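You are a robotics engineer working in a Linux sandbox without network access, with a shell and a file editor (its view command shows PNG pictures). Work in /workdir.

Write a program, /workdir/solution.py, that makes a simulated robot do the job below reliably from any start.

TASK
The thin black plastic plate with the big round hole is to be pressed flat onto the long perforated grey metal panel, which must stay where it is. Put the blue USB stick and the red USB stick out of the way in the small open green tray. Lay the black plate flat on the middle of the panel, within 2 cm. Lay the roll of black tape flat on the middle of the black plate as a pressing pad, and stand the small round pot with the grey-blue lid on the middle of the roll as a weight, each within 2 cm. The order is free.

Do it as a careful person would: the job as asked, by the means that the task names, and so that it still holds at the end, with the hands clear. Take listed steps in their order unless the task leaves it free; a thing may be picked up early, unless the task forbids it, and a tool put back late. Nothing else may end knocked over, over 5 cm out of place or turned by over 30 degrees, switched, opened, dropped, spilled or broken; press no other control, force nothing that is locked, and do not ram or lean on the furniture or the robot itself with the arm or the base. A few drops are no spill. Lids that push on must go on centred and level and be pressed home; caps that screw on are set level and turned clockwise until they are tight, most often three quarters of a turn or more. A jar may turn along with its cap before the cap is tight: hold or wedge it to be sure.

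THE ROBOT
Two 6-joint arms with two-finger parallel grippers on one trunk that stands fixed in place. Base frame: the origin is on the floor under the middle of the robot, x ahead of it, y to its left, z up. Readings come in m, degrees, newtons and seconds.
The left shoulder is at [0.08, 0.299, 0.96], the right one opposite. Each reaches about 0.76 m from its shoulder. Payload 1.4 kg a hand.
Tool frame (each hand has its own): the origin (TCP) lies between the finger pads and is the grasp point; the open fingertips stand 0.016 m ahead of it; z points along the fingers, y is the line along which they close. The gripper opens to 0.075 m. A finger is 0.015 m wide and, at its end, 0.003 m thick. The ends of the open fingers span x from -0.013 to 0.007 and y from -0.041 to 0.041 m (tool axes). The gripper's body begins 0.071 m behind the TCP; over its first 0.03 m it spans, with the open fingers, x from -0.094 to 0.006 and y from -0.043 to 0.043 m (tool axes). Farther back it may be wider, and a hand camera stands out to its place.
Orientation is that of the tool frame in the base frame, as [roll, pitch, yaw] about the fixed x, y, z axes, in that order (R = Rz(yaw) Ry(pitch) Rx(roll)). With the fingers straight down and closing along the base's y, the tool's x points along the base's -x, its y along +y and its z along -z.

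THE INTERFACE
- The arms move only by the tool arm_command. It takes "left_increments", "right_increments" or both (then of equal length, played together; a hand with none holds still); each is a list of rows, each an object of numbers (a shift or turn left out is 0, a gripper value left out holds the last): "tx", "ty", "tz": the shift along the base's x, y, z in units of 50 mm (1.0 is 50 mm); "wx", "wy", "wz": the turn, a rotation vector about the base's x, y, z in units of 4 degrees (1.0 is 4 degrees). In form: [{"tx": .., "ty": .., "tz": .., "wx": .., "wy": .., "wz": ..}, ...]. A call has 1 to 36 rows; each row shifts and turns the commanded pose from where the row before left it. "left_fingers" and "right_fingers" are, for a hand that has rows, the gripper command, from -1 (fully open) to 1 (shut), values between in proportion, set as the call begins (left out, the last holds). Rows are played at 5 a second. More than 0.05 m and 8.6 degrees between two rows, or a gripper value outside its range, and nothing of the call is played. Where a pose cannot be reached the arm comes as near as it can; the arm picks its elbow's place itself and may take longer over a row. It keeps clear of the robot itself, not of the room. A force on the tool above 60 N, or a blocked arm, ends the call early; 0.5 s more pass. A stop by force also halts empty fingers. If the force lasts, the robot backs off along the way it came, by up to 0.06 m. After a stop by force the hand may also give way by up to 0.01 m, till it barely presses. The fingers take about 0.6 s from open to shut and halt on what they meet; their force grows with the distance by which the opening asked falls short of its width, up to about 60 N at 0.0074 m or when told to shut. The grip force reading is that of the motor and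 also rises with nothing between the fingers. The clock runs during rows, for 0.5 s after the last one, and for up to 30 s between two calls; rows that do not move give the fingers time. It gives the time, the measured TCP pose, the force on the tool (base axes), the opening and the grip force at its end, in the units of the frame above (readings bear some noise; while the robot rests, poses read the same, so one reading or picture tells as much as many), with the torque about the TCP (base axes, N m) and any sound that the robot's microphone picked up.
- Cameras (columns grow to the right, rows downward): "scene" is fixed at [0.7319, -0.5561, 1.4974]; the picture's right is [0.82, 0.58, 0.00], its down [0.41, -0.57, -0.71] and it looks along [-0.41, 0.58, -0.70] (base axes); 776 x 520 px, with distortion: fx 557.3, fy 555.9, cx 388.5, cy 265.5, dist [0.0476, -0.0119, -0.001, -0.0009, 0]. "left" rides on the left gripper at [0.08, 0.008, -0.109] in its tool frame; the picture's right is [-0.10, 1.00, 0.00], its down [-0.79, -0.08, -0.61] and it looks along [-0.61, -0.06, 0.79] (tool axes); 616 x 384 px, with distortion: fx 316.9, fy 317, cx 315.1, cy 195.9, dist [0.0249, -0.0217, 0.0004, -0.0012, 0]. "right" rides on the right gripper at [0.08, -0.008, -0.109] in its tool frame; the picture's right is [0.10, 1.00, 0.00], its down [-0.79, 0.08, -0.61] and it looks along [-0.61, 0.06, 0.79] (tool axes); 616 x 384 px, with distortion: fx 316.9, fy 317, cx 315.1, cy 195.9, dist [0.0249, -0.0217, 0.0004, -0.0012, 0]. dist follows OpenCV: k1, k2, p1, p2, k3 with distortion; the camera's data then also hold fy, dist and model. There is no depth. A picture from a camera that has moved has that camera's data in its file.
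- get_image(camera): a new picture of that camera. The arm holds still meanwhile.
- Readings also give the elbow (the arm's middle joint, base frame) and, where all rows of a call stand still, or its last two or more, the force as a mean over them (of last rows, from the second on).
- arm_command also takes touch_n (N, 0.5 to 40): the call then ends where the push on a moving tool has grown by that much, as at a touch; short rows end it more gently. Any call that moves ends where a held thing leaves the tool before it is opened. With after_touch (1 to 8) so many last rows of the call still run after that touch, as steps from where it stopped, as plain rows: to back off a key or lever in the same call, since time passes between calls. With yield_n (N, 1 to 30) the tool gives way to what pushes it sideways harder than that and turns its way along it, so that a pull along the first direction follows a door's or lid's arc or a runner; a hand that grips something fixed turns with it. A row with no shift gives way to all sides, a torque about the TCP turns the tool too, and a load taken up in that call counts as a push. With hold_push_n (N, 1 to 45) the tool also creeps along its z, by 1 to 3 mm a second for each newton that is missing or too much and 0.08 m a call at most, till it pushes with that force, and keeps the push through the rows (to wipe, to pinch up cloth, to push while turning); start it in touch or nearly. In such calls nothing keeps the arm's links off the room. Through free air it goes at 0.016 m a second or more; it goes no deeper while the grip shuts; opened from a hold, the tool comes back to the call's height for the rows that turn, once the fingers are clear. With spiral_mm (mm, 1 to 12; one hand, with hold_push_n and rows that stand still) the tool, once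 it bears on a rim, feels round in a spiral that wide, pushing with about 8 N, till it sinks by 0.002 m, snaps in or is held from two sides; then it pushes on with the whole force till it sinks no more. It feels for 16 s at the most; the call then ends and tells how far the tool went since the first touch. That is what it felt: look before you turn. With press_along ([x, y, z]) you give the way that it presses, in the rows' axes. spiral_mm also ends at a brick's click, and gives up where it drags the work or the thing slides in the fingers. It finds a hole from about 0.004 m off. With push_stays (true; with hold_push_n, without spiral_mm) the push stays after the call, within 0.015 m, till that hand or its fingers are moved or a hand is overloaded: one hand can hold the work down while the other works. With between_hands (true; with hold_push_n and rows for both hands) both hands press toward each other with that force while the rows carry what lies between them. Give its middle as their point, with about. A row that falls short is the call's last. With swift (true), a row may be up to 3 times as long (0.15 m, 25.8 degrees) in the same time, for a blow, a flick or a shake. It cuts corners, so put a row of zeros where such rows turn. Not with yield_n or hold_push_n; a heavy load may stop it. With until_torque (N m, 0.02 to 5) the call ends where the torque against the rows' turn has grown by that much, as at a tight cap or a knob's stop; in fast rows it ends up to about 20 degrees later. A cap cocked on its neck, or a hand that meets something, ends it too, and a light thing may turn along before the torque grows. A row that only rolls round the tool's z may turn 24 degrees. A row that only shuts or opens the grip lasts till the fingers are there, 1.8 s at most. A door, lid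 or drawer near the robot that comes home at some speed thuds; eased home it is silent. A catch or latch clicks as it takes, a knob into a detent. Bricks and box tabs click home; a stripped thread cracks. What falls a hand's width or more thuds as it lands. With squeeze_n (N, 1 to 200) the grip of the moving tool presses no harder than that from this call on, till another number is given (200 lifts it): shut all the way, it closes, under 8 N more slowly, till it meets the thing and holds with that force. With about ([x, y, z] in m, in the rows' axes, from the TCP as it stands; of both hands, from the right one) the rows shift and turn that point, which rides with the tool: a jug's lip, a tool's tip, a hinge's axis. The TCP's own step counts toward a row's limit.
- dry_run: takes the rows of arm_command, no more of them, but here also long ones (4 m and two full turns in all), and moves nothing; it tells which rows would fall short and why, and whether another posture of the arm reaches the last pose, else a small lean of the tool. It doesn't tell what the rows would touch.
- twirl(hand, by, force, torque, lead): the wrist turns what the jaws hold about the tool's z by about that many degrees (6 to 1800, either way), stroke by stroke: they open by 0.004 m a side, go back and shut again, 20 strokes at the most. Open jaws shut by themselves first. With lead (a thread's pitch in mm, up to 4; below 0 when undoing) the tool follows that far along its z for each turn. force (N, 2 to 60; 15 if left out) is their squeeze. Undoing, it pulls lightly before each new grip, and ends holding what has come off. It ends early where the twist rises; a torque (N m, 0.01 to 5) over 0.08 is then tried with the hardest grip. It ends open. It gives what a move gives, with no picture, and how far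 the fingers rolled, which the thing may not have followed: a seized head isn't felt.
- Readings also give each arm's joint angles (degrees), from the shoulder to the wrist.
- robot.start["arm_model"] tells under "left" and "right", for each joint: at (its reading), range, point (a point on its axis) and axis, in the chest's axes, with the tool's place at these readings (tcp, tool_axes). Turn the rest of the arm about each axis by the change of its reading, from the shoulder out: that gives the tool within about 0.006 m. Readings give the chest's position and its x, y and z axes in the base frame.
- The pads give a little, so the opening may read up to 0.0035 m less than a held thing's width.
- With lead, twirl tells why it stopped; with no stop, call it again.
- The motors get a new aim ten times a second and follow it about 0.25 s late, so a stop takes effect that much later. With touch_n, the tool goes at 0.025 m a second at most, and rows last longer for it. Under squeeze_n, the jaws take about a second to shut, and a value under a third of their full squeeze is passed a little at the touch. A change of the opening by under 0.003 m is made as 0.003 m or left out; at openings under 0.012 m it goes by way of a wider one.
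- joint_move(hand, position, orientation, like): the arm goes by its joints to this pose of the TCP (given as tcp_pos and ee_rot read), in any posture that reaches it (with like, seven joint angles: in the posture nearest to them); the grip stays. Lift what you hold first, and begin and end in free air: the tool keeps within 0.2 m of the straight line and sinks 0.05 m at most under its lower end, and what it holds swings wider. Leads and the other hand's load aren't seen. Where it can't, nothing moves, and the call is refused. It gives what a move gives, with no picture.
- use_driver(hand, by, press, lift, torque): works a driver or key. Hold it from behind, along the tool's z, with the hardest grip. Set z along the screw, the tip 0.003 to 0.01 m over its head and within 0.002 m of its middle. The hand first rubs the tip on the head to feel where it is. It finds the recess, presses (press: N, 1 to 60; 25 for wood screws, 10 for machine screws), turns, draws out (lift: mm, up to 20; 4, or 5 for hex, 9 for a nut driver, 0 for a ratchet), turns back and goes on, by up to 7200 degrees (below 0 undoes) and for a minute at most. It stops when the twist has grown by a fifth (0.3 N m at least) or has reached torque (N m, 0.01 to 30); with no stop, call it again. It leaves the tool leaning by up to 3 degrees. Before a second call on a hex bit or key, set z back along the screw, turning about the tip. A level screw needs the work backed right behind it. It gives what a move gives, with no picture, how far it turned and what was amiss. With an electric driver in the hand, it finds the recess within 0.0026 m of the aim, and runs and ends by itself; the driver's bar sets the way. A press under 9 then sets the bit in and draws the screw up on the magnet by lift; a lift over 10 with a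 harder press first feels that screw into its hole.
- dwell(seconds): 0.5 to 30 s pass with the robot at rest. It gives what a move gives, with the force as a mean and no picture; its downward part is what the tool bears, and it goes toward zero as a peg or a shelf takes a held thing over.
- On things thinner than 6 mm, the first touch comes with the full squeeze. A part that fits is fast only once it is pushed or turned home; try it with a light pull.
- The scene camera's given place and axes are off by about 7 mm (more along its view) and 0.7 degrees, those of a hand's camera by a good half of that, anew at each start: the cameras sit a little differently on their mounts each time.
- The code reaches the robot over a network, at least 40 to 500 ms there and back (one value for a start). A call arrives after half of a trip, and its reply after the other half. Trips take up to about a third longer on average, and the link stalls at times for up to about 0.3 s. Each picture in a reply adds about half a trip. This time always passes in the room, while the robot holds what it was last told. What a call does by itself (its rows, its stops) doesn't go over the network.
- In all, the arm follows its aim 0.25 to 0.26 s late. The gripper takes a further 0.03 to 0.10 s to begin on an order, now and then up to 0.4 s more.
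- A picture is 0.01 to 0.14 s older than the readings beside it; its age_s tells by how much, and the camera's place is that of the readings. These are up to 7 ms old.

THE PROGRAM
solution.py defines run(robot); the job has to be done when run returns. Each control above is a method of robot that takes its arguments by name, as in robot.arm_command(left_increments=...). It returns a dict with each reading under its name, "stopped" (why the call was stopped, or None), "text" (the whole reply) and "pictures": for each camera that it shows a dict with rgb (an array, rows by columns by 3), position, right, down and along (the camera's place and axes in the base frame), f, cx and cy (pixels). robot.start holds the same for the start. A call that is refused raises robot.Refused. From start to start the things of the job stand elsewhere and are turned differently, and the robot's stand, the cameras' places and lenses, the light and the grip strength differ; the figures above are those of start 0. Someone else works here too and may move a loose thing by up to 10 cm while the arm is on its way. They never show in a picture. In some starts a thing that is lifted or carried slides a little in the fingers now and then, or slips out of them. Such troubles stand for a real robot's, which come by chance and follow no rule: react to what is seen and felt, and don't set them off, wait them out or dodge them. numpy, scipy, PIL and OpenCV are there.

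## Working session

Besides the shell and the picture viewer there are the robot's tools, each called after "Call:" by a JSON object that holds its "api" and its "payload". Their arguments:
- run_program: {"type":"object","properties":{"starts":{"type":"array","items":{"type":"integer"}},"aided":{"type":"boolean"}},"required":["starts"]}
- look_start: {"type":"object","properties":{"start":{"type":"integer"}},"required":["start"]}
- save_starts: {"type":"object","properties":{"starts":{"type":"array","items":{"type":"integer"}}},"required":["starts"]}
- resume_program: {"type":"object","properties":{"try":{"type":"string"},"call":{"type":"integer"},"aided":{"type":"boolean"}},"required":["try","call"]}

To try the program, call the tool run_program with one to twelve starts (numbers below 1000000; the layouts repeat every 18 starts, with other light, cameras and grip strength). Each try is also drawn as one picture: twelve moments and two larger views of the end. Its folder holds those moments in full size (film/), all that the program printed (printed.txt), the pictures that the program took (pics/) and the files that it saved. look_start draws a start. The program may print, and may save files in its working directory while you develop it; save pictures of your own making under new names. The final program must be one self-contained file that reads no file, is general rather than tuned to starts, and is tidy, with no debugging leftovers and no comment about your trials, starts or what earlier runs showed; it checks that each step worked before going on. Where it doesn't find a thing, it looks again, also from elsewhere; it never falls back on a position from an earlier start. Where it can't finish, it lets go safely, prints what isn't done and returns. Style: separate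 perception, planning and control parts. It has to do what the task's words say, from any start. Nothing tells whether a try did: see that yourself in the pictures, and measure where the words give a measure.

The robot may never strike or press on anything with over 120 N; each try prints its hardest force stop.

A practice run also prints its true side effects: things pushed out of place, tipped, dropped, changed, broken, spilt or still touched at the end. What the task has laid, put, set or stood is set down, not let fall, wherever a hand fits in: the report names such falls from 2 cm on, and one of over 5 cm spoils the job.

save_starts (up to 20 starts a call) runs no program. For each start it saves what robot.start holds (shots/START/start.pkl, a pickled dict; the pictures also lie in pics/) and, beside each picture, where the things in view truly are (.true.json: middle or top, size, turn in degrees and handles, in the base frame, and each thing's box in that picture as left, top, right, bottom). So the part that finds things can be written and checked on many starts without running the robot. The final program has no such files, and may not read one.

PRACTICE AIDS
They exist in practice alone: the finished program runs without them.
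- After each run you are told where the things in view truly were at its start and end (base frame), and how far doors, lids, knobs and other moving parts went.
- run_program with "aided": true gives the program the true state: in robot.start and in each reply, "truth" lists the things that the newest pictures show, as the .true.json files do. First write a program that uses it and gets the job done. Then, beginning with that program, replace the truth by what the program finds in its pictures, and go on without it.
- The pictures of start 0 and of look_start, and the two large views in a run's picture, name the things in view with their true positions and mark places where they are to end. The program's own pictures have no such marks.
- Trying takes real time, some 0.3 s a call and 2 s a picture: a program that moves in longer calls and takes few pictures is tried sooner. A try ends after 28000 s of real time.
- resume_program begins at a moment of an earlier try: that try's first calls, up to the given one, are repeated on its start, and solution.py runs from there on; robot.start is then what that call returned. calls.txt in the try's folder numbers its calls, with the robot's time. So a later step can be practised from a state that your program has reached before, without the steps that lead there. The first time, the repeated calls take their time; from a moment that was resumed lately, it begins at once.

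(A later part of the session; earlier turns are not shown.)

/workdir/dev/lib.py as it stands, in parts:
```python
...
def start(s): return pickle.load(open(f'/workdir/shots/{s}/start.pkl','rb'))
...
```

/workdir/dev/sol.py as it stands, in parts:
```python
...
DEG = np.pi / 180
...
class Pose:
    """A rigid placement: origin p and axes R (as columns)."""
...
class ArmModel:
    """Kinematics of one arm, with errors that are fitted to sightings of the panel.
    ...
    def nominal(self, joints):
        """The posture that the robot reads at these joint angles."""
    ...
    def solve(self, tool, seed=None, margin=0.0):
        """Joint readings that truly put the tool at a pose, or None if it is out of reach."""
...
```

```bash
cd /workdir/dev; cat > an_ctl.py <<'E'
from sol import *
import lib,pickle,glob,sys
np.set_printoptions(precision=2,suppress=True,linewidth=190,formatter={'float':lambda x:f'{x:5.2f}'})
s=int(sys.argv[1]); f=sorted(glob.glob(f'/workdir/runs/*_start{s}/ctl.pkl'))[-1]; L=pickle.load(open(f,'rb'))
m=ArmModel(lib.start(s),'left'); m.errors[:]=0; prev=None
for i,(label,p,R,q,F,T,stop,text) in enumerate(L):
    qc=m.solve(Pose(p,R),q); t=m.nominal(q).tool
    if int(sys.argv[2])<=i<int(sys.argv[3]): print(f'{i:3d} {label[:4]:4s} d',' '.join(f'{v:5.1f}' for v in (t.p-prev)*1000) if prev is not None else '','cmd-meas',' '.join(f'{v:5.1f}' for v in (p-t.p)*1000),'dq',(qc-q)/DEG if qc is not None else None,'F',F,stop or '')
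    prev=t.p
E
python3 an_ctl.py 0 0 90
```

```text
  0 trav d  cmd-meas   2.8  -0.1  -1.5 dq [ 0.01  0.36 -0.07 -0.72 -0.09 -0.29] F [-4.8, -0.5, -0.1] 
  1 coar d   6.1  -0.2  -8.3 cmd-meas  -3.3   0.1  -5.2 dq [-0.02  0.34  0.81 -0.59 -0.07 -0.21] F [0.4, -0.4, 2.0] 
  2 coar d  -0.9   0.4 -12.5 cmd-meas  -2.3  -0.3  -4.7 dq [ 0.03  0.37  0.69 -0.69 -0.08 -0.18] F [-0.9, -0.6, 0.5] 
  3 coar d   0.7   0.3 -13.1 cmd-meas  -3.1  -0.6  -3.5 dq [ 0.08  0.09  0.81 -0.60 -0.07 -0.16] F [-0.4, -0.7, 1.4] 
  4 coar d  -0.8  -0.0 -12.5 cmd-meas  -2.2  -0.6  -3.0 dq [ 0.08  0.20  0.52 -0.44 -0.07 -0.16] F [-1.9, -0.7, 1.5] 
  5 coar d   0.4  -0.1 -11.0 cmd-meas  -2.7  -0.5  -4.0 dq [ 0.05  0.32  0.65 -0.65 -0.09 -0.17] F [0.5, -0.1, 2.2] 
  6 coar d  -1.0  -0.2 -11.4 cmd-meas  -1.7  -0.3  -4.7 dq [ 0.03  0.61  0.41 -0.73 -0.08 -0.18] F [0.0, -0.8, 1.9] 
  7 coar d   0.5  -0.1 -12.5 cmd-meas  -2.1  -0.2  -4.2 dq [ 0.02  0.54  0.40 -0.58 -0.08 -0.19] F [0.5, -0.3, 3.1] 
  8 fine d   0.0   0.1  -1.9 cmd-meas  -2.2  -0.3  -4.3 dq [ 0.03  0.53  0.46 -0.69 -0.08 -0.18] F [0.6, 0.0, 0.9] 
  9 fine d   0.5  -0.1  -1.2 cmd-meas  -2.7  -0.2  -5.1 dq [ 0.02  0.61  0.57 -0.81 -0.08 -0.19] F [-0.3, 0.7, 2.1] 
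 10 fine d   0.1   0.2  -2.2 cmd-meas  -2.8  -0.4  -4.9 dq [ 0.04  0.52  0.67 -0.91 -0.09 -0.18] F [0.4, 0.5, 1.5] 
 11 fine d   0.7  -0.1  -1.9 cmd-meas  -3.4  -0.3  -5.0 dq [ 0.03  0.49  0.75 -0.87 -0.08 -0.18] F [-0.2, -0.5, 2.6] 
 12 fine d  -1.0   0.3  -2.8 cmd-meas  -2.4  -0.6  -4.2 dq [ 0.08  0.46  0.57 -0.77 -0.07 -0.16] F [-0.5, -0.1, 0.7] 
 13 fine d   1.0  -0.4  -2.2 cmd-meas  -3.5  -0.2  -4.0 dq [ 0.02  0.38  0.63 -0.58 -0.08 -0.19] F [0.4, 0.5, 0.8] 
 14 fine d  -0.5  -0.3  -1.6 cmd-meas  -3.0   0.1  -4.4 dq [-0.04  0.52  0.50 -0.61 -0.12 -0.22] F [1.2, -0.4, 1.9] 
 15 fine d  -0.4   0.3  -2.3 cmd-meas  -2.6  -0.2  -4.1 dq [ 0.02  0.45  0.56 -0.75 -0.08 -0.19] F [0.3, -0.4, 1.8] 
 16 fine d   0.6  -0.1  -1.3 cmd-meas  -3.2  -0.1  -4.9 dq [ 0.00  0.58  0.56 -0.72 -0.08 -0.20] F [-0.1, 0.0, 1.6] 
 17 fine d  -0.5  -0.1  -3.1 cmd-meas  -2.6  -0.0  -3.7 dq [-0.01  0.44  0.45 -0.53 -0.08 -0.21] F [0.1, -0.2, 2.3] 
 18 fine d  -0.1   0.5  -1.6 cmd-meas  -2.6  -0.5  -4.1 dq [ 0.05  0.50  0.47 -0.66 -0.09 -0.17] F [-2.0, -0.6, 2.0] 
 19 fine d  -0.0  -0.2  -2.1 cmd-meas  -2.5  -0.3  -4.0 dq [ 0.03  0.47  0.49 -0.68 -0.08 -0.18] F [-0.6, -0.7, 2.0] 
 20 fine d   0.5   0.2  -2.2 cmd-meas  -3.0  -0.5  -3.8 dq [ 0.05  0.38  0.56 -0.62 -0.09 -0.17] F [-0.5, 1.0, 2.2] 
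 21 fine d   0.1  -0.4  -1.9 cmd-meas  -3.1  -0.1  -3.8 dq [ 0.00  0.37  0.62 -0.69 -0.08 -0.20] F [-0.1, 0.0, 1.3] 
 22 fine d  -0.3   0.1  -2.2 cmd-meas  -2.8  -0.2  -3.6 dq [ 0.01  0.40  0.49 -0.58 -0.08 -0.14] F [-0.1, -0.5, 1.8] 
 23 fine d  -0.4  -0.2  -2.0 cmd-meas  -2.4  -0.0  -3.6 dq [-0.01  0.44  0.43 -0.61 -0.08 -0.21] F [-1.4, -0.4, 2.2] 
 24 fine d   0.1   0.1  -1.1 cmd-meas  -2.5  -0.1  -4.5 dq [ 0.00  0.59  0.48 -0.81 -0.08 -0.20] F [0.5, -0.1, 3.0] 
 25 fine d   0.3   0.2  -2.1 cmd-meas  -2.8  -0.3  -4.5 dq [ 0.03  0.55  0.51 -0.78 -0.08 -0.18] F [0.6, -0.8, 1.6] 
 26 fine d   0.3  -0.1  -1.2 cmd-meas  -3.1  -0.2  -5.3 dq [-0.00  0.69  0.55 -0.90 -0.12 -0.20] F [-0.6, -0.6, 1.7] 
 27 fine d   0.0  -0.0  -0.2 cmd-meas  -3.1  -0.2  -7.0 dq [-0.00  0.99  0.61 -1.28 -0.12 -0.20] F [-1.3, -0.2, 5.1] 
 28 fine d   0.1   0.1  -0.2 cmd-meas  -3.2  -0.3  -8.8 dq [ 0.01  1.35  0.60 -1.60 -0.13 -0.19] F [-1.8, -0.9, 5.9] 
 29 fine d  -0.2   0.3  -0.4 cmd-meas  -3.0  -0.6 -10.4 dq [ 0.07  1.65  0.63 -1.97 -0.11 -0.17] F [-3.4, -1.1, 9.6] 
 30 fine d   0.2  -0.3  -0.0 cmd-meas  -3.2  -0.3 -12.4 dq [-0.01  2.01  0.64 -2.30 -0.18 -0.20] F [-3.0, -0.9, 9.8] 
 31 fine d   0.1   0.0  -0.1 cmd-meas  -3.3  -0.3 -14.4 dq [-0.02  2.37  0.65 -2.64 -0.22 -0.22] F [-4.1, -0.6, 10.5] 
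 32 up   d   0.1   0.1   0.1 cmd-meas  -3.4  -0.4 -12.4 dq [-0.01  2.01  0.65 -2.26 -0.22 -0.21] F [-2.8, 0.2, 9.8] 
 33 up   d   0.1   0.1  -0.0 cmd-meas  -3.5  -0.5 -10.4 dq [ 0.00  1.64  0.60 -1.81 -0.22 -0.20] F [-3.7, -0.6, 9.5] 
 34 up   d   0.1   0.1   0.0 cmd-meas  -3.6  -0.6  -8.4 dq [ 0.01  1.28  0.57 -1.38 -0.23 -0.19] F [-2.2, -0.7, 8.0] 
 35 up   d   0.1  -0.2   0.1 cmd-meas  -3.7  -0.4  -6.5 dq [-0.04  0.90  0.57 -0.99 -0.27 -0.17] F [0.3, -0.3, 5.9] 
 36 up   d   0.1  -0.0   0.1 cmd-meas  -3.8  -0.4  -4.6 dq [-0.04  0.56  0.54 -0.60 -0.27 -0.17] F [0.6, -0.6, 4.5] 
 37 up   d  -0.0  -0.2   0.1 cmd-meas  -3.8  -0.2  -2.8 dq [-0.08  0.23  0.48 -0.20 -0.28 -0.19] F [0.4, -0.2, 3.2] 
 38 up   d   0.0   0.7   0.5 cmd-meas  -3.8  -0.9  -1.2 dq [ 0.05 -0.05  0.47  0.10 -0.26 -0.18] F [2.5, -0.4, -0.1] 
 39 up   d   0.0  -0.0   0.1 cmd-meas  -3.8  -0.9   0.7 dq [ 0.03 -0.39  0.42  0.48 -0.29 -0.18] F [1.7, -0.5, -0.4] 
 40 up   d  -2.4   0.2   0.2 cmd-meas  -1.4  -1.0   2.5 dq [ 0.06 -0.67  0.38  0.23 -0.26 -0.12] F [2.5, -1.1, -2.0] 
 41 up   d  -1.9  -0.2   1.2 cmd-meas   0.5  -0.8   3.3 dq [ 0.02 -0.76  0.32 -0.01 -0.28 -0.19] F [2.6, -0.2, -2.8] 
 42 up   d   0.9  -0.1   2.7 cmd-meas  -0.4  -0.7   2.5 dq [ 0.01 -0.62  0.28  0.13 -0.28 -0.20] F [3.2, -1.3, -2.8] 
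 43 up   d  -1.2   0.2   1.1 cmd-meas   0.8  -0.9   3.5 dq [ 0.03 -0.76  0.24  0.04 -0.28 -0.18] F [2.5, -0.8, -3.1] 
 44 trav d  -3.2  -1.0 106.7 cmd-meas   4.0   0.1   4.8 dq [-0.12 -0.43 -0.58  0.11 -0.27 -0.21] F [-0.9, -0.7, -2.4] 
 45 trav d 160.1  -0.8   8.7 cmd-meas  -1.1   0.9  -3.9 dq [-0.30  0.56 -0.07  0.23 -0.55 -0.50] F [-6.5, -1.5, -0.2] 
 46 coar d   1.1   0.0  -8.5 cmd-meas  -2.2   0.9  -7.4 dq [-0.32  0.81  0.27  0.04 -0.58 -0.51] F [3.1, 0.2, 2.1] 
 47 coar d   0.9   0.6 -11.3 cmd-meas  -3.1   0.3  -8.1 dq [-0.27  0.53  0.96 -0.39 -0.59 -0.49] F [-0.1, -0.6, 1.9] 
 48 coar d   0.1  -0.2 -12.6 cmd-meas  -3.2   0.5  -7.5 dq [-0.29  0.41  1.05 -0.46 -0.59 -0.51] F [0.0, -0.3, 1.2] 
 49 coar d  -0.4  -0.2 -11.9 cmd-meas  -2.8   0.7  -7.6 dq [-0.29  0.57  0.76 -0.41 -0.54 -0.41] F [-1.6, -1.0, 2.4] 
 50 coar d   0.6   0.3 -12.2 cmd-meas  -3.4   0.4  -7.4 dq [-0.27  0.23  1.37 -0.82 -0.56 -0.41] F [5.7, 0.5, 0.9] 
 51 coar d   0.7  -0.1 -10.3 cmd-meas  -4.1   0.5  -9.1 dq [-0.28  0.44  1.38 -0.88 -0.54 -0.41] F [0.2, -1.4, 1.9] 
 52 coar d  -1.1  -0.0 -13.2 cmd-meas  -3.0   0.5  -7.9 dq [-0.28  0.55  0.89 -0.68 -0.56 -0.40] F [-0.8, -0.8, 2.2] 
 53 fine d   0.7   0.1  -1.3 cmd-meas  -3.7   0.4  -8.6 dq [-0.27  0.68  0.81 -0.54 -0.54 -0.40] F [0.2, 0.2, 2.1] 
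 54 fine d  -0.4   0.0  -3.6 cmd-meas  -3.3   0.4  -7.0 dq [-0.26  0.48  0.81 -0.49 -0.54 -0.41] F [-3.0, -0.6, 1.5] 
 55 fine d   0.7   0.1  -0.5 cmd-meas  -3.9   0.3  -8.5 dq [-0.26  0.63  0.88 -0.55 -0.54 -0.41] F [0.0, 0.0, 1.9] 
 56 fine d  -0.6  -0.3  -2.9 cmd-meas  -3.3   0.6  -7.6 dq [-0.29  0.60  0.72 -0.46 -0.54 -0.39] F [-1.4, -1.1, 1.2] 
 57 fine d  -0.1   0.2  -2.4 cmd-meas  -3.2   0.4  -7.2 dq [-0.27  0.48  0.87 -0.60 -0.56 -0.40] F [0.0, -0.5, 0.9] 
 58 fine d   1.0   0.3  -0.8 cmd-meas  -4.2   0.1  -8.4 dq [-0.25  0.64  0.84 -0.48 -0.55 -0.37] F [0.3, -0.8, 1.6] 
 59 fine d  -0.4  -0.2  -2.4 cmd-meas  -3.9   0.3  -8.0 dq [-0.26  0.61  0.80 -0.47 -0.55 -0.40] F [-1.7, -1.0, 1.8] 
 60 fine d   0.5  -0.1  -2.0 cmd-meas  -4.4   0.4  -8.0 dq [-0.28  0.59  0.86 -0.43 -0.55 -0.38] F [0.5, 0.1, 1.3] 
 61 fine d  -0.4   0.4  -2.4 cmd-meas  -4.1  -0.0  -7.6 dq [-0.22  0.54  0.83 -0.43 -0.54 -0.38] F [0.4, -0.3, 2.2] 
 62 fine d   0.5   0.0  -1.5 cmd-meas  -4.6  -0.0  -8.1 dq [-0.23  0.58  0.89 -0.45 -0.53 -0.40] F [0.2, -0.2, 1.6] 
 63 fine d  -0.1   0.0  -2.2 cmd-meas  -4.5  -0.0  -7.9 dq [-0.23  0.52  0.97 -0.52 -0.53 -0.39] F [0.4, -0.7, 0.6] 
 64 fine d  -1.4  -0.1  -3.5 cmd-meas  -3.1   0.1  -6.4 dq [-0.23  0.35  0.93 -0.68 -0.55 -0.30] F [-3.6, -1.2, 1.2] 
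 65 fine d   0.9   0.0  -0.8 cmd-meas  -4.0   0.1  -7.6 dq [-0.23  0.56  0.81 -0.47 -0.54 -0.32] F [0.2, -1.4, 1.7] 
 66 fine d  -0.2   0.3  -1.5 cmd-meas  -3.8  -0.2  -8.1 dq [-0.20  0.67  0.71 -0.51 -0.54 -0.30] F [0.2, -1.0, 1.9] 
 67 fine d  -1.4  -0.2  -3.9 cmd-meas  -2.5  -0.0  -6.2 dq [-0.21  0.53  0.54 -0.49 -0.56 -0.28] F [-3.3, -1.5, 1.3] 
 68 fine d  -0.4  -0.0  -2.2 cmd-meas  -2.1  -0.0  -6.0 dq [-0.21  0.47  0.60 -0.63 -0.57 -0.29] F [-3.4, -1.1, 1.6] 
 69 fine d   1.3   0.0  -0.2 cmd-meas  -3.4  -0.0  -7.8 dq [-0.22  0.67  0.64 -0.53 -0.55 -0.29] F [-1.1, -0.6, 2.1] 
 70 fine d   0.1   0.1  -1.7 cmd-meas  -3.5  -0.1  -8.1 dq [-0.21  0.68  0.69 -0.59 -0.55 -0.29] F [0.3, -0.5, 1.6] 
 71 fine d  -0.4   0.0  -2.1 cmd-meas  -3.2  -0.1  -8.0 dq [-0.21  0.66  0.71 -0.69 -0.55 -0.31] F [-0.2, -0.9, 2.5] 
 72 fine d   0.0  -0.0  -2.5 cmd-meas  -3.2  -0.1  -7.5 dq [-0.21  0.56  0.79 -0.71 -0.56 -0.29] F [-0.5, -0.1, 1.3] 
 73 fine d   0.7  -0.2  -1.0 cmd-meas  -3.9   0.1  -8.5 dq [-0.23  0.70  0.75 -0.64 -0.54 -0.31] F [-1.7, -0.6, 2.4] 
 74 fine d   0.1   0.0  -0.1 cmd-meas  -4.0   0.1 -10.4 dq [-0.24  0.91  0.79 -0.88 -0.54 -0.31] F [-5.3, -0.7, 2.8] 
 75 fine d  -0.1   0.2  -0.1 cmd-meas  -3.9  -0.1 -12.3 dq [-0.20  1.13  0.80 -1.13 -0.50 -0.29] F [-3.7, -1.1, 3.3] 
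 76 fine d   0.0  -0.1  -0.1 cmd-meas  -3.9  -0.0 -14.2 dq [-0.21  1.40  0.72 -1.27 -0.49 -0.31] F [-0.7, -0.3, 5.0] 
 77 fine d   0.0   0.2  -0.0 cmd-meas  -4.0  -0.2 -16.2 dq [-0.17  1.57  0.84 -1.61 -0.45 -0.28] F [-4.5, -0.6, 5.2] 
 78 up   d   0.1   0.0   0.0 cmd-meas  -4.0  -0.2 -14.2 dq [-0.16  1.33  0.84 -1.36 -0.43 -0.28] F [-5.4, -0.9, 4.0] 
 79 up   d  -0.0   0.0   0.1 cmd-meas  -4.0  -0.2 -12.3 dq [-0.16  1.13  0.80 -1.09 -0.43 -0.33] F [-3.9, -1.3, 4.7] 
 80 up   d  -0.0  -0.0   0.1 cmd-meas  -4.0  -0.2 -10.4 dq [-0.16  0.90  0.79 -0.87 -0.44 -0.32] F [-4.0, -0.4, 3.8] 
 81 up   d  -0.1   0.0  -0.0 cmd-meas  -3.9  -0.2  -8.4 dq [-0.16  0.65  0.81 -0.66 -0.44 -0.31] F [-3.4, -1.6, 3.3] 
 82 up   d   0.0  -0.0   0.1 cmd-meas  -3.9  -0.2  -6.5 dq [-0.16  0.45  0.76 -0.40 -0.44 -0.32] F [-3.1, -0.3, 2.3] 
 83 up   d  -0.1  -0.0   0.1 cmd-meas  -3.8  -0.2  -4.6 dq [-0.16  0.25  0.70 -0.16 -0.44 -0.31] F [-1.8, -0.6, 2.1] 
 84 up   d  -0.1  -0.0   0.1 cmd-meas  -3.7  -0.2  -2.7 dq [-0.15  0.04  0.67  0.05 -0.39 -0.30] F [-1.3, -0.5, 2.0] 
 85 up   d  -0.1  -0.1   0.1 cmd-meas  -3.7  -0.1  -0.8 dq [-0.16 -0.16  0.60  0.29 -0.40 -0.31] F [1.3, -0.4, 1.0] 
 86 up   d  -0.1  -0.2   0.1 cmd-meas  -3.5   0.1   1.1 dq [-0.19 -0.37  0.59  0.48 -0.41 -0.30] F [-0.7, -0.5, -0.8] 
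 87 up   d  -0.3  -0.1  -0.0 cmd-meas  -3.2   0.2   3.1 dq [-0.19 -0.57  0.49  0.70 -0.40 -0.29] F [-0.6, -0.3, 0.2] 
 88 up   d  -0.1  -0.0   0.1 cmd-meas  -3.0   0.2   5.0 dq [-0.19 -0.78  0.47  0.89 -0.41 -0.28] F [0.7, -0.6, 0.3] 
 89 up   d  -4.4  -0.6   0.3 cmd-meas   1.3   0.8   6.7 dq [-0.21 -0.97  0.39  0.12 -0.40 -0.30] F [1.2, -0.7, -1.9] 
```

```bash
cd /workdir/dev; ls -la . src; wc -l src/*.py; cat build.sh dev.sh
```

```text
.:
total 3448
drwxr-xr-x 4 agent agent    4096 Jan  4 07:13 .
drwxr-xr-x 7 agent agent    4096 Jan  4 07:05 ..
drwxr-xr-x 2 agent agent    4096 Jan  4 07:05 __pycache__
-rw-r--r-- 1 agent agent     698 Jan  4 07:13 an_ctl.py
-rw-r--r-- 1 agent agent      48 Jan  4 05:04 build.sh
-rw-r--r-- 1 agent agent  236195 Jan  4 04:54 calib.pkl
-rw-r--r-- 1 agent agent     747 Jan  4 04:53 calib_data.py
-rw-r--r-- 1 agent agent    1847 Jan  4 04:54 calib_fit.py
-rw-r--r-- 1 agent agent    4948 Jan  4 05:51 debug.py
-rw-r--r-- 1 agent agent     168 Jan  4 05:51 dev.sh
-rw-r--r-- 1 agent agent    1475 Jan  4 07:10 exp_ctl.py
-rw-r--r-- 1 agent agent    1573 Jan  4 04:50 kin.py
-rw-r--r-- 1 agent agent    2117 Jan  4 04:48 lib.py
-rw-r--r-- 1 agent agent     487 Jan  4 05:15 mkviews.py
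-rw-r--r-- 1 agent agent     376 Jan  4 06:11 mont.py
-rw-r--r-- 1 agent agent    2572 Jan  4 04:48 mosaic.py
-rw-r--r-- 1 agent agent 3000128 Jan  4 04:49 panel_mean.npy
-rw-r--r-- 1 agent agent    4950 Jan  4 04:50 panelfit.py
-rw-r--r-- 1 agent agent    1152 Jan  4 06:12 probe.py
-rw-r--r-- 1 agent agent   11170 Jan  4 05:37 r6_0.pkl
-rw-r--r-- 1 agent agent   11164 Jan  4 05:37 r6_1.pkl
-rw-r--r-- 1 agent agent   57672 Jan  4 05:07 sights.pkl
-rw-r--r-- 1 agent agent   71312 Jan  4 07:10 sol.py
drwxr-xr-x 2 agent agent    4096 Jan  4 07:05 src
-rw-r--r-- 1 agent agent     752 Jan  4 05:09 t2.out
-rw-r--r-- 1 agent agent     822 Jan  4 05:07 t2.py
-rw-r--r-- 1 agent agent    1602 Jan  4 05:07 t3.py
-rw-r--r-- 1 agent agent    1010 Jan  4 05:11 t4.py
-rw-r--r-- 1 agent agent    1949 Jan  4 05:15 t5.py
-rw-r--r-- 1 agent agent    1002 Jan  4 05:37 t6.py
-rw-r--r-- 1 agent agent    1063 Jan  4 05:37 t6r.py
-rw-r--r-- 1 agent agent     850 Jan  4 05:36 t7.py
-rw-r--r-- 1 agent agent     819 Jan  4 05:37 t8.py
-rw-r--r-- 1 agent agent     782 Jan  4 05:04 t_panel.py
-rw-r--r-- 1 agent agent    2108 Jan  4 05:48 tp.py
-rw-r--r-- 1 agent agent     661 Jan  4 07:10 tq.py

src:
total 92
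drwxr-xr-x 2 agent agent  4096 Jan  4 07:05 .
drwxr-xr-x 4 agent agent  4096 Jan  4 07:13 ..
-rw-r--r-- 1 agent agent  4086 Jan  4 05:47 10_head.py
-rw-r--r-- 1 agent agent  3033 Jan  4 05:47 20_models.py
-rw-r--r-- 1 agent agent  3243 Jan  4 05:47 25_kinds.py
-rw-r--r-- 1 agent agent 11409 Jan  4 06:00 30_view.py
-rw-r--r-- 1 agent agent  9472 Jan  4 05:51 35_find.py
-rw-r--r-- 1 agent agent  7230 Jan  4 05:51 50_calib.py
-rw-r--r-- 1 agent agent 14312 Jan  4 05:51 60_plan.py
-rw-r--r-- 1 agent agent  5335 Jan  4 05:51 70_control.py
-rw-r--r-- 1 agent agent 13192 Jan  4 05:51 80_job.py
  122 src/10_head.py
   52 src/20_models.py
   87 src/25_kinds.py
  220 src/30_view.py
  176 src/35_find.py
  150 src/50_calib.py
  303 src/60_plan.py
  124 src/70_control.py
  294 src/80_job.py
 1528 total
cat /workdir/dev/src/*.py > /workdir/dev/sol.py
sh /workdir/dev/build.sh; cat /workdir/dev/sol.py /workdir/dev/debug.py > /workdir/solution.py; python3 -c "import sys; sys.path.insert(0,'/workdir'); import solution"
```

```bash
cd /workdir/dev; cat src/10_head.py src/20_models.py src/25_kinds.py
```

```text
"""Put two USB sticks in a tray and stack a plate, a tape roll and a pot on a metal panel.

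The arms' readings are some degrees off, so each arm is first calibrated by looking at the
perforated panel. From then on things are measured and moved in one common, level frame.
Lengths are in metres and angles in radians unless a name or comment says otherwise.

Parts: geometry, models, perception, calibration, planning, control, and the job itself.
"""

from dataclasses import dataclass, replace
from functools import cached_property, lru_cache
from itertools import product

import cv2
import numpy as np
from scipy import ndimage
from scipy.optimize import least_squares
from scipy.spatial import ConvexHull
from scipy.spatial.transform import Rotation

MM = 0.001
DEG = np.pi / 180
UP = np.array([0.0, 0.0, 1.0])


# ======================================================================================
# Geometry
# ======================================================================================

def rotation(vector):
    """The matrix of a rotation vector."""
    return cv2.Rodrigues(np.asarray(vector, float))[0]


def rotation_vector(matrix):
    return cv2.Rodrigues(matrix)[0].ravel()


def nearest_rotation(matrix):
    u, _, vt = np.linalg.svd(matrix)
    return u @ vt


def circle(radius, centre=(0.0, 0.0), corners=32):
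    angles = np.arange(corners) * 2 * np.pi / corners
    return np.c_[np.cos(angles), np.sin(angles)] * radius + centre


def rectangle(length, width, centre=(0.0, 0.0), rounding=0.0):
    """Corners of a rectangle, anticlockwise, with its corners rounded by the given radius."""
    points = []
    for quadrant, (sx, sy) in enumerate(((1, 1), (-1, 1), (-1, -1), (1, -1))):
        for part in (0.0, 0.5, 1.0) if rounding else (0.0,):
            angle = (quadrant + part) * np.pi / 2
            points.append((sx * (length / 2 - rounding) + rounding * np.cos(angle),
                           sy * (width / 2 - rounding) + rounding * np.sin(angle)))
    return np.array(points) + centre


def hull(points):
    """The convex outline, anticlockwise, of points seen from above."""
    points = np.asarray(points)[:, :2]
    return points[ConvexHull(points).vertices]


def at_height(outline, height):
    return np.c_[outline, np.full(len(outline), height)]


@dataclass(frozen=True, eq=False)
class Pose:
    """A rigid placement: origin p and axes R (as columns)."""
    p: np.ndarray
    R: np.ndarray

    @staticmethod
    def level(position, yaw=0.0):
        return Pose(np.array(position, float), rotation(UP * yaw))

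    @property
    def yaw(self):
        return np.arctan2(self.R[1, 0], self.R[0, 0])

    def __matmul__(self, other):
        return Pose(self.p + self.R @ other.p, self.R @ other.R)

    def inverse(self):
        return Pose(-self.R.T @ self.p, self.R.T)

    def to_world(self, points):
        return np.asarray(points, float) @ self.R.T + self.p

    def to_local(self, points):
        return (np.asarray(points, float) - self.p) @ self.R

    def shifted(self, shift):
        return Pose(self.p + shift, self.R)

    def raised(self, height):
        return self.shifted(UP * height)

    def stepped(self, step):
        """This pose after a step (shift, rotation vector) given in the outer axes."""
        return Pose(self.p + step[:3], rotation(step[3:]) @ self.R)

    def step_to(self, other):
        return np.r_[other.p - self.p, rotation_vector(other.R @ self.R.T)]

    def distance_to(self, other):
        """Horizontal distance between the origins."""
        return float(np.linalg.norm((other.p - self.p)[:2]))


def turn_between(first, second, period=2 * np.pi):
    """The size of the smallest turn between two yaws that repeat with the given period."""
    return abs((first - second + period / 2) % period - period / 2) if period else 0.0


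def tool_axes(yaw=0.0, pitch=0.0, roll=0.0):
    """Axes of a hand that looks towards yaw, its fingers pitched forward from straight down."""
    return Rotation.from_euler("ZYX", [yaw, -pitch, roll]).as_matrix() @ np.diag([-1.0, 1.0, -1.0])


# ======================================================================================
# Models of the panel, the loose things and the hand
# ======================================================================================

PANEL_THICKNESS = 2 * MM
PANEL_OUTLINE = MM * np.array([
    (-175.2, -58.3), (-170.4, -59.1), (-169.9, -64.4), (-158.8, -64.9), (-158.8, -73.4),
    (-151.9, -73.4), (-151.9, -66.0), (-88.8, -66.0), (-88.3, -64.1), (-39.0, -66.3),
    (-37.9, -62.6), (53.8, -62.8), (54.3, -65.7), (62.3, -65.7), (62.8, -64.1), (108.4, -63.6),
    (109.0, -40.3), (138.6, -40.6), (140.8, -53.8), (156.7, -55.1), (156.1, -67.6),
    (151.9, -67.6), (151.9, -73.2), (160.4, -73.2), (163.5, -66.3), (163.5, -51.8),
    (172.4, -51.4), (174.2, 5.3), (175.3, 73.6), (-22.0, 73.4), (-170.5, 66.6), (-174.2, 46.4)])
PANEL_MIDDLE = MM * np.array([-4.5, -3.0, 0.0])
PANEL_HOLES = [circle(r * MM, (x * MM, y * MM)) for x, y, r in (
    (-152.4, -24.7, 5), (-129.5, -25.2, 5), (-106.3, -25.2, 5), (-83.6, -25.6, 5),
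    (-152.3, -4.4, 5), (-129.6, -4.9, 5), (-152.6, 17.0, 5), (-129.7, 17.1, 5),
    (-151.7, 37.4, 5), (-128.8, 38.2, 5), (-105.6, 38.8, 5), (-82.3, 38.6, 5),
    (-59.2, 57.1, 5), (-60.6, -46.5, 5), (-37.6, -46.4, 5), (-14.6, -46.9, 5),
    (-38.0, -26.1, 5), (-37.7, -3.8, 5), (-37.4, 17.7, 5), (9.0, -3.5, 5), (35.3, -31.5, 4.8),
    (54.8, -24.8, 5), (77.8, -45.6, 5), (101.5, -23.4, 5), (148.3, -24.3, 5),
    (-100.8, 8.4, 14.8), (86.0, 27.5, 9.4))]
PANEL_HOLES += [rectangle(w * MM, h * MM, (x * MM, y * MM)) for x, y, w, h in (
    (-0.1, -34.9, 15.2, 9.8), (20.9, -35.2, 15.2, 9.8),
    (-18.6, -19.8, 9.6, 16.4), (-18.4, 2.6, 9.6, 17.5))]
PANEL_MARKS = np.vstack([[hole.mean(0) for hole in PANEL_HOLES], PANEL_OUTLINE[[0, 16, 26, 28, 30]]])

FULL_OPENING = 75 * MM
# Cross-sections of a finger from its tip back: z, x from, x to (tool axes), thickness.
FINGER_SECTIONS = MM * np.array([(15.5, -6, 5.5, 2.5), (-16, -30, 6, 7), (-52, -53, 6, 23.5),
                                 (-70, -66, 6, 23.5)])
FINGER_APEX = MM * np.array([5.8, 1.0, 14.8])
PAD_END = MM * np.array([0.0, 0.0, 12.0])
GRIPPER_BODY = MM * np.array(list(product((-94, 6), (-45, 45), (-71, -101))))
CAMERA_BODY = MM * np.array(list(product((65, 95), (-25, 0, 25), (-100, -130))))
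WRIST = MM * np.array([-44.0, 0.0, -166.0])
WRIST_LINK, WRIST_MOTOR_REACH, WRIST_MOTOR_RADIUS = 74 * MM, 95 * MM, 33 * MM


def finger_corners(opening, side, section):
    z, x_from, x_to, thickness = section
    return np.array([(x, side * (opening / 2 + t), z) for x in (x_from, x_to) for t in (0, thickness)])



@lru_cache(maxsize=None)
def hand_points(opening):
    """Points on the fingers, the gripper's body and the camera, in the tool frame."""
    sections = [a + (b - a) * part for a, b in zip(FINGER_SECTIONS[:2], FINGER_SECTIONS[1:])
                for part in np.arange(8) / 8]
    fingers = [finger_corners(opening, side, section) for side in (-1, 1) for section in sections]
    return np.vstack(fingers + [GRIPPER_BODY, CAMERA_BODY])


@dataclass(frozen=True, eq=False)
class Prism:
    """An upright solid over a convex, anticlockwise outline."""
    outline: np.ndarray
    bottom: float
    top: float

    @cached_property
    def corners(self):
        return np.vstack([at_height(self.outline, self.bottom), at_height(self.outline, self.top)])

    @cached_property
    def sides(self):
        normals = (np.roll(self.outline, -1, axis=0) - self.outline) @ [[0, -1], [1, 0]]
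        normals /= np.linalg.norm(normals, axis=1, keepdims=True)
        return normals.T, (normals * self.outline).sum(1)

    def outside(self, points):
        """How far points lie outside the outline, seen from above; negative inside it."""
        normals, offsets = self.sides
        return (points[..., :2] @ normals - offsets).max(-1)


@dataclass(frozen=True, eq=False)
class Kind:
    """The shape and look of a loose thing. Its frame lies in its underside, x along its length.

    `markings` are lines on its top face; with `core`, its colour shows between the last two only.
    A thing with a `wall` is hollow. `symmetry` is the turn after which it looks the same, 0 if round.
    """
    name: str
    colour: str
    body: Prism
    extra: Prism = None
    markings: tuple = ()
    hole: np.ndarray = None
    core: bool = False
    wall: float = 0.0
    symmetry: float = 2 * np.pi

    @property
    def height(self):
        return self.body.top

    @property
    def deck(self):
        """The height at which other things rest on it."""
        return self.wall or self.height

    @cached_property
    def corners(self):
        return np.vstack([part.corners for part in (self.body, self.extra) if part])

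    @cached_property
    def footprint(self):
        return Prism(hull(self.corners), 0.0, self.height)

    @cached_property
    def radius(self):
        return np.linalg.norm(self.corners[:, :2], axis=1).max()

    def gaps(self, points):
        """How far points, given in its frame, keep clear of it."""
        sideways = self.footprint.outside(points)
        if self.wall:
            sideways = np.maximum(sideways, -sideways - self.wall)
        return np.maximum(sideways, points[..., 2] - self.height)


PANEL_SHAPE = Prism(hull(PANEL_OUTLINE), -PANEL_THICKNESS, 0.0)
STICK_BODY = Prism(MM * rectangle(44.5, 17.5, (-6.8, 0), 2.5), 1.2 * MM, 8.2 * MM)
STICK_PLUG = Prism(MM * rectangle(14, 12, (22, 0)), 2.3 * MM, 6.7 * MM)

RED_STICK = Kind("red USB stick", "red", STICK_BODY, STICK_PLUG)
BLUE_STICK = Kind("blue USB stick", "blue", STICK_BODY, STICK_PLUG)
TRAY = Kind("green tray", "green", Prism(MM * rectangle(100, 70, rounding=8), 0, 30 * MM),
            markings=(MM * rectangle(98, 68, rounding=7),), wall=2 * MM, symmetry=np.pi)
PLATE = Kind("black plate", "black", Prism(MM * rectangle(135, 82, rounding=6), 0, 4 * MM),
             hole=MM * circle(17, (30.3, 2.3)))
TAPE = Kind("tape roll", "pale line", Prism(MM * circle(31), 0, 19 * MM),
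            markings=(MM * circle(31), MM * circle(20.7), MM * circle(17.5)), core=True, symmetry=0.0)
POT = Kind("pot", "slate", Prism(MM * circle(22.5), 22 * MM, 31 * MM), Prism(MM * circle(21.5), 0, 22 * MM),
           symmetry=0.0)
STICKS = (RED_STICK, BLUE_STICK)
STACK = (PLATE, TAPE, POT)
```

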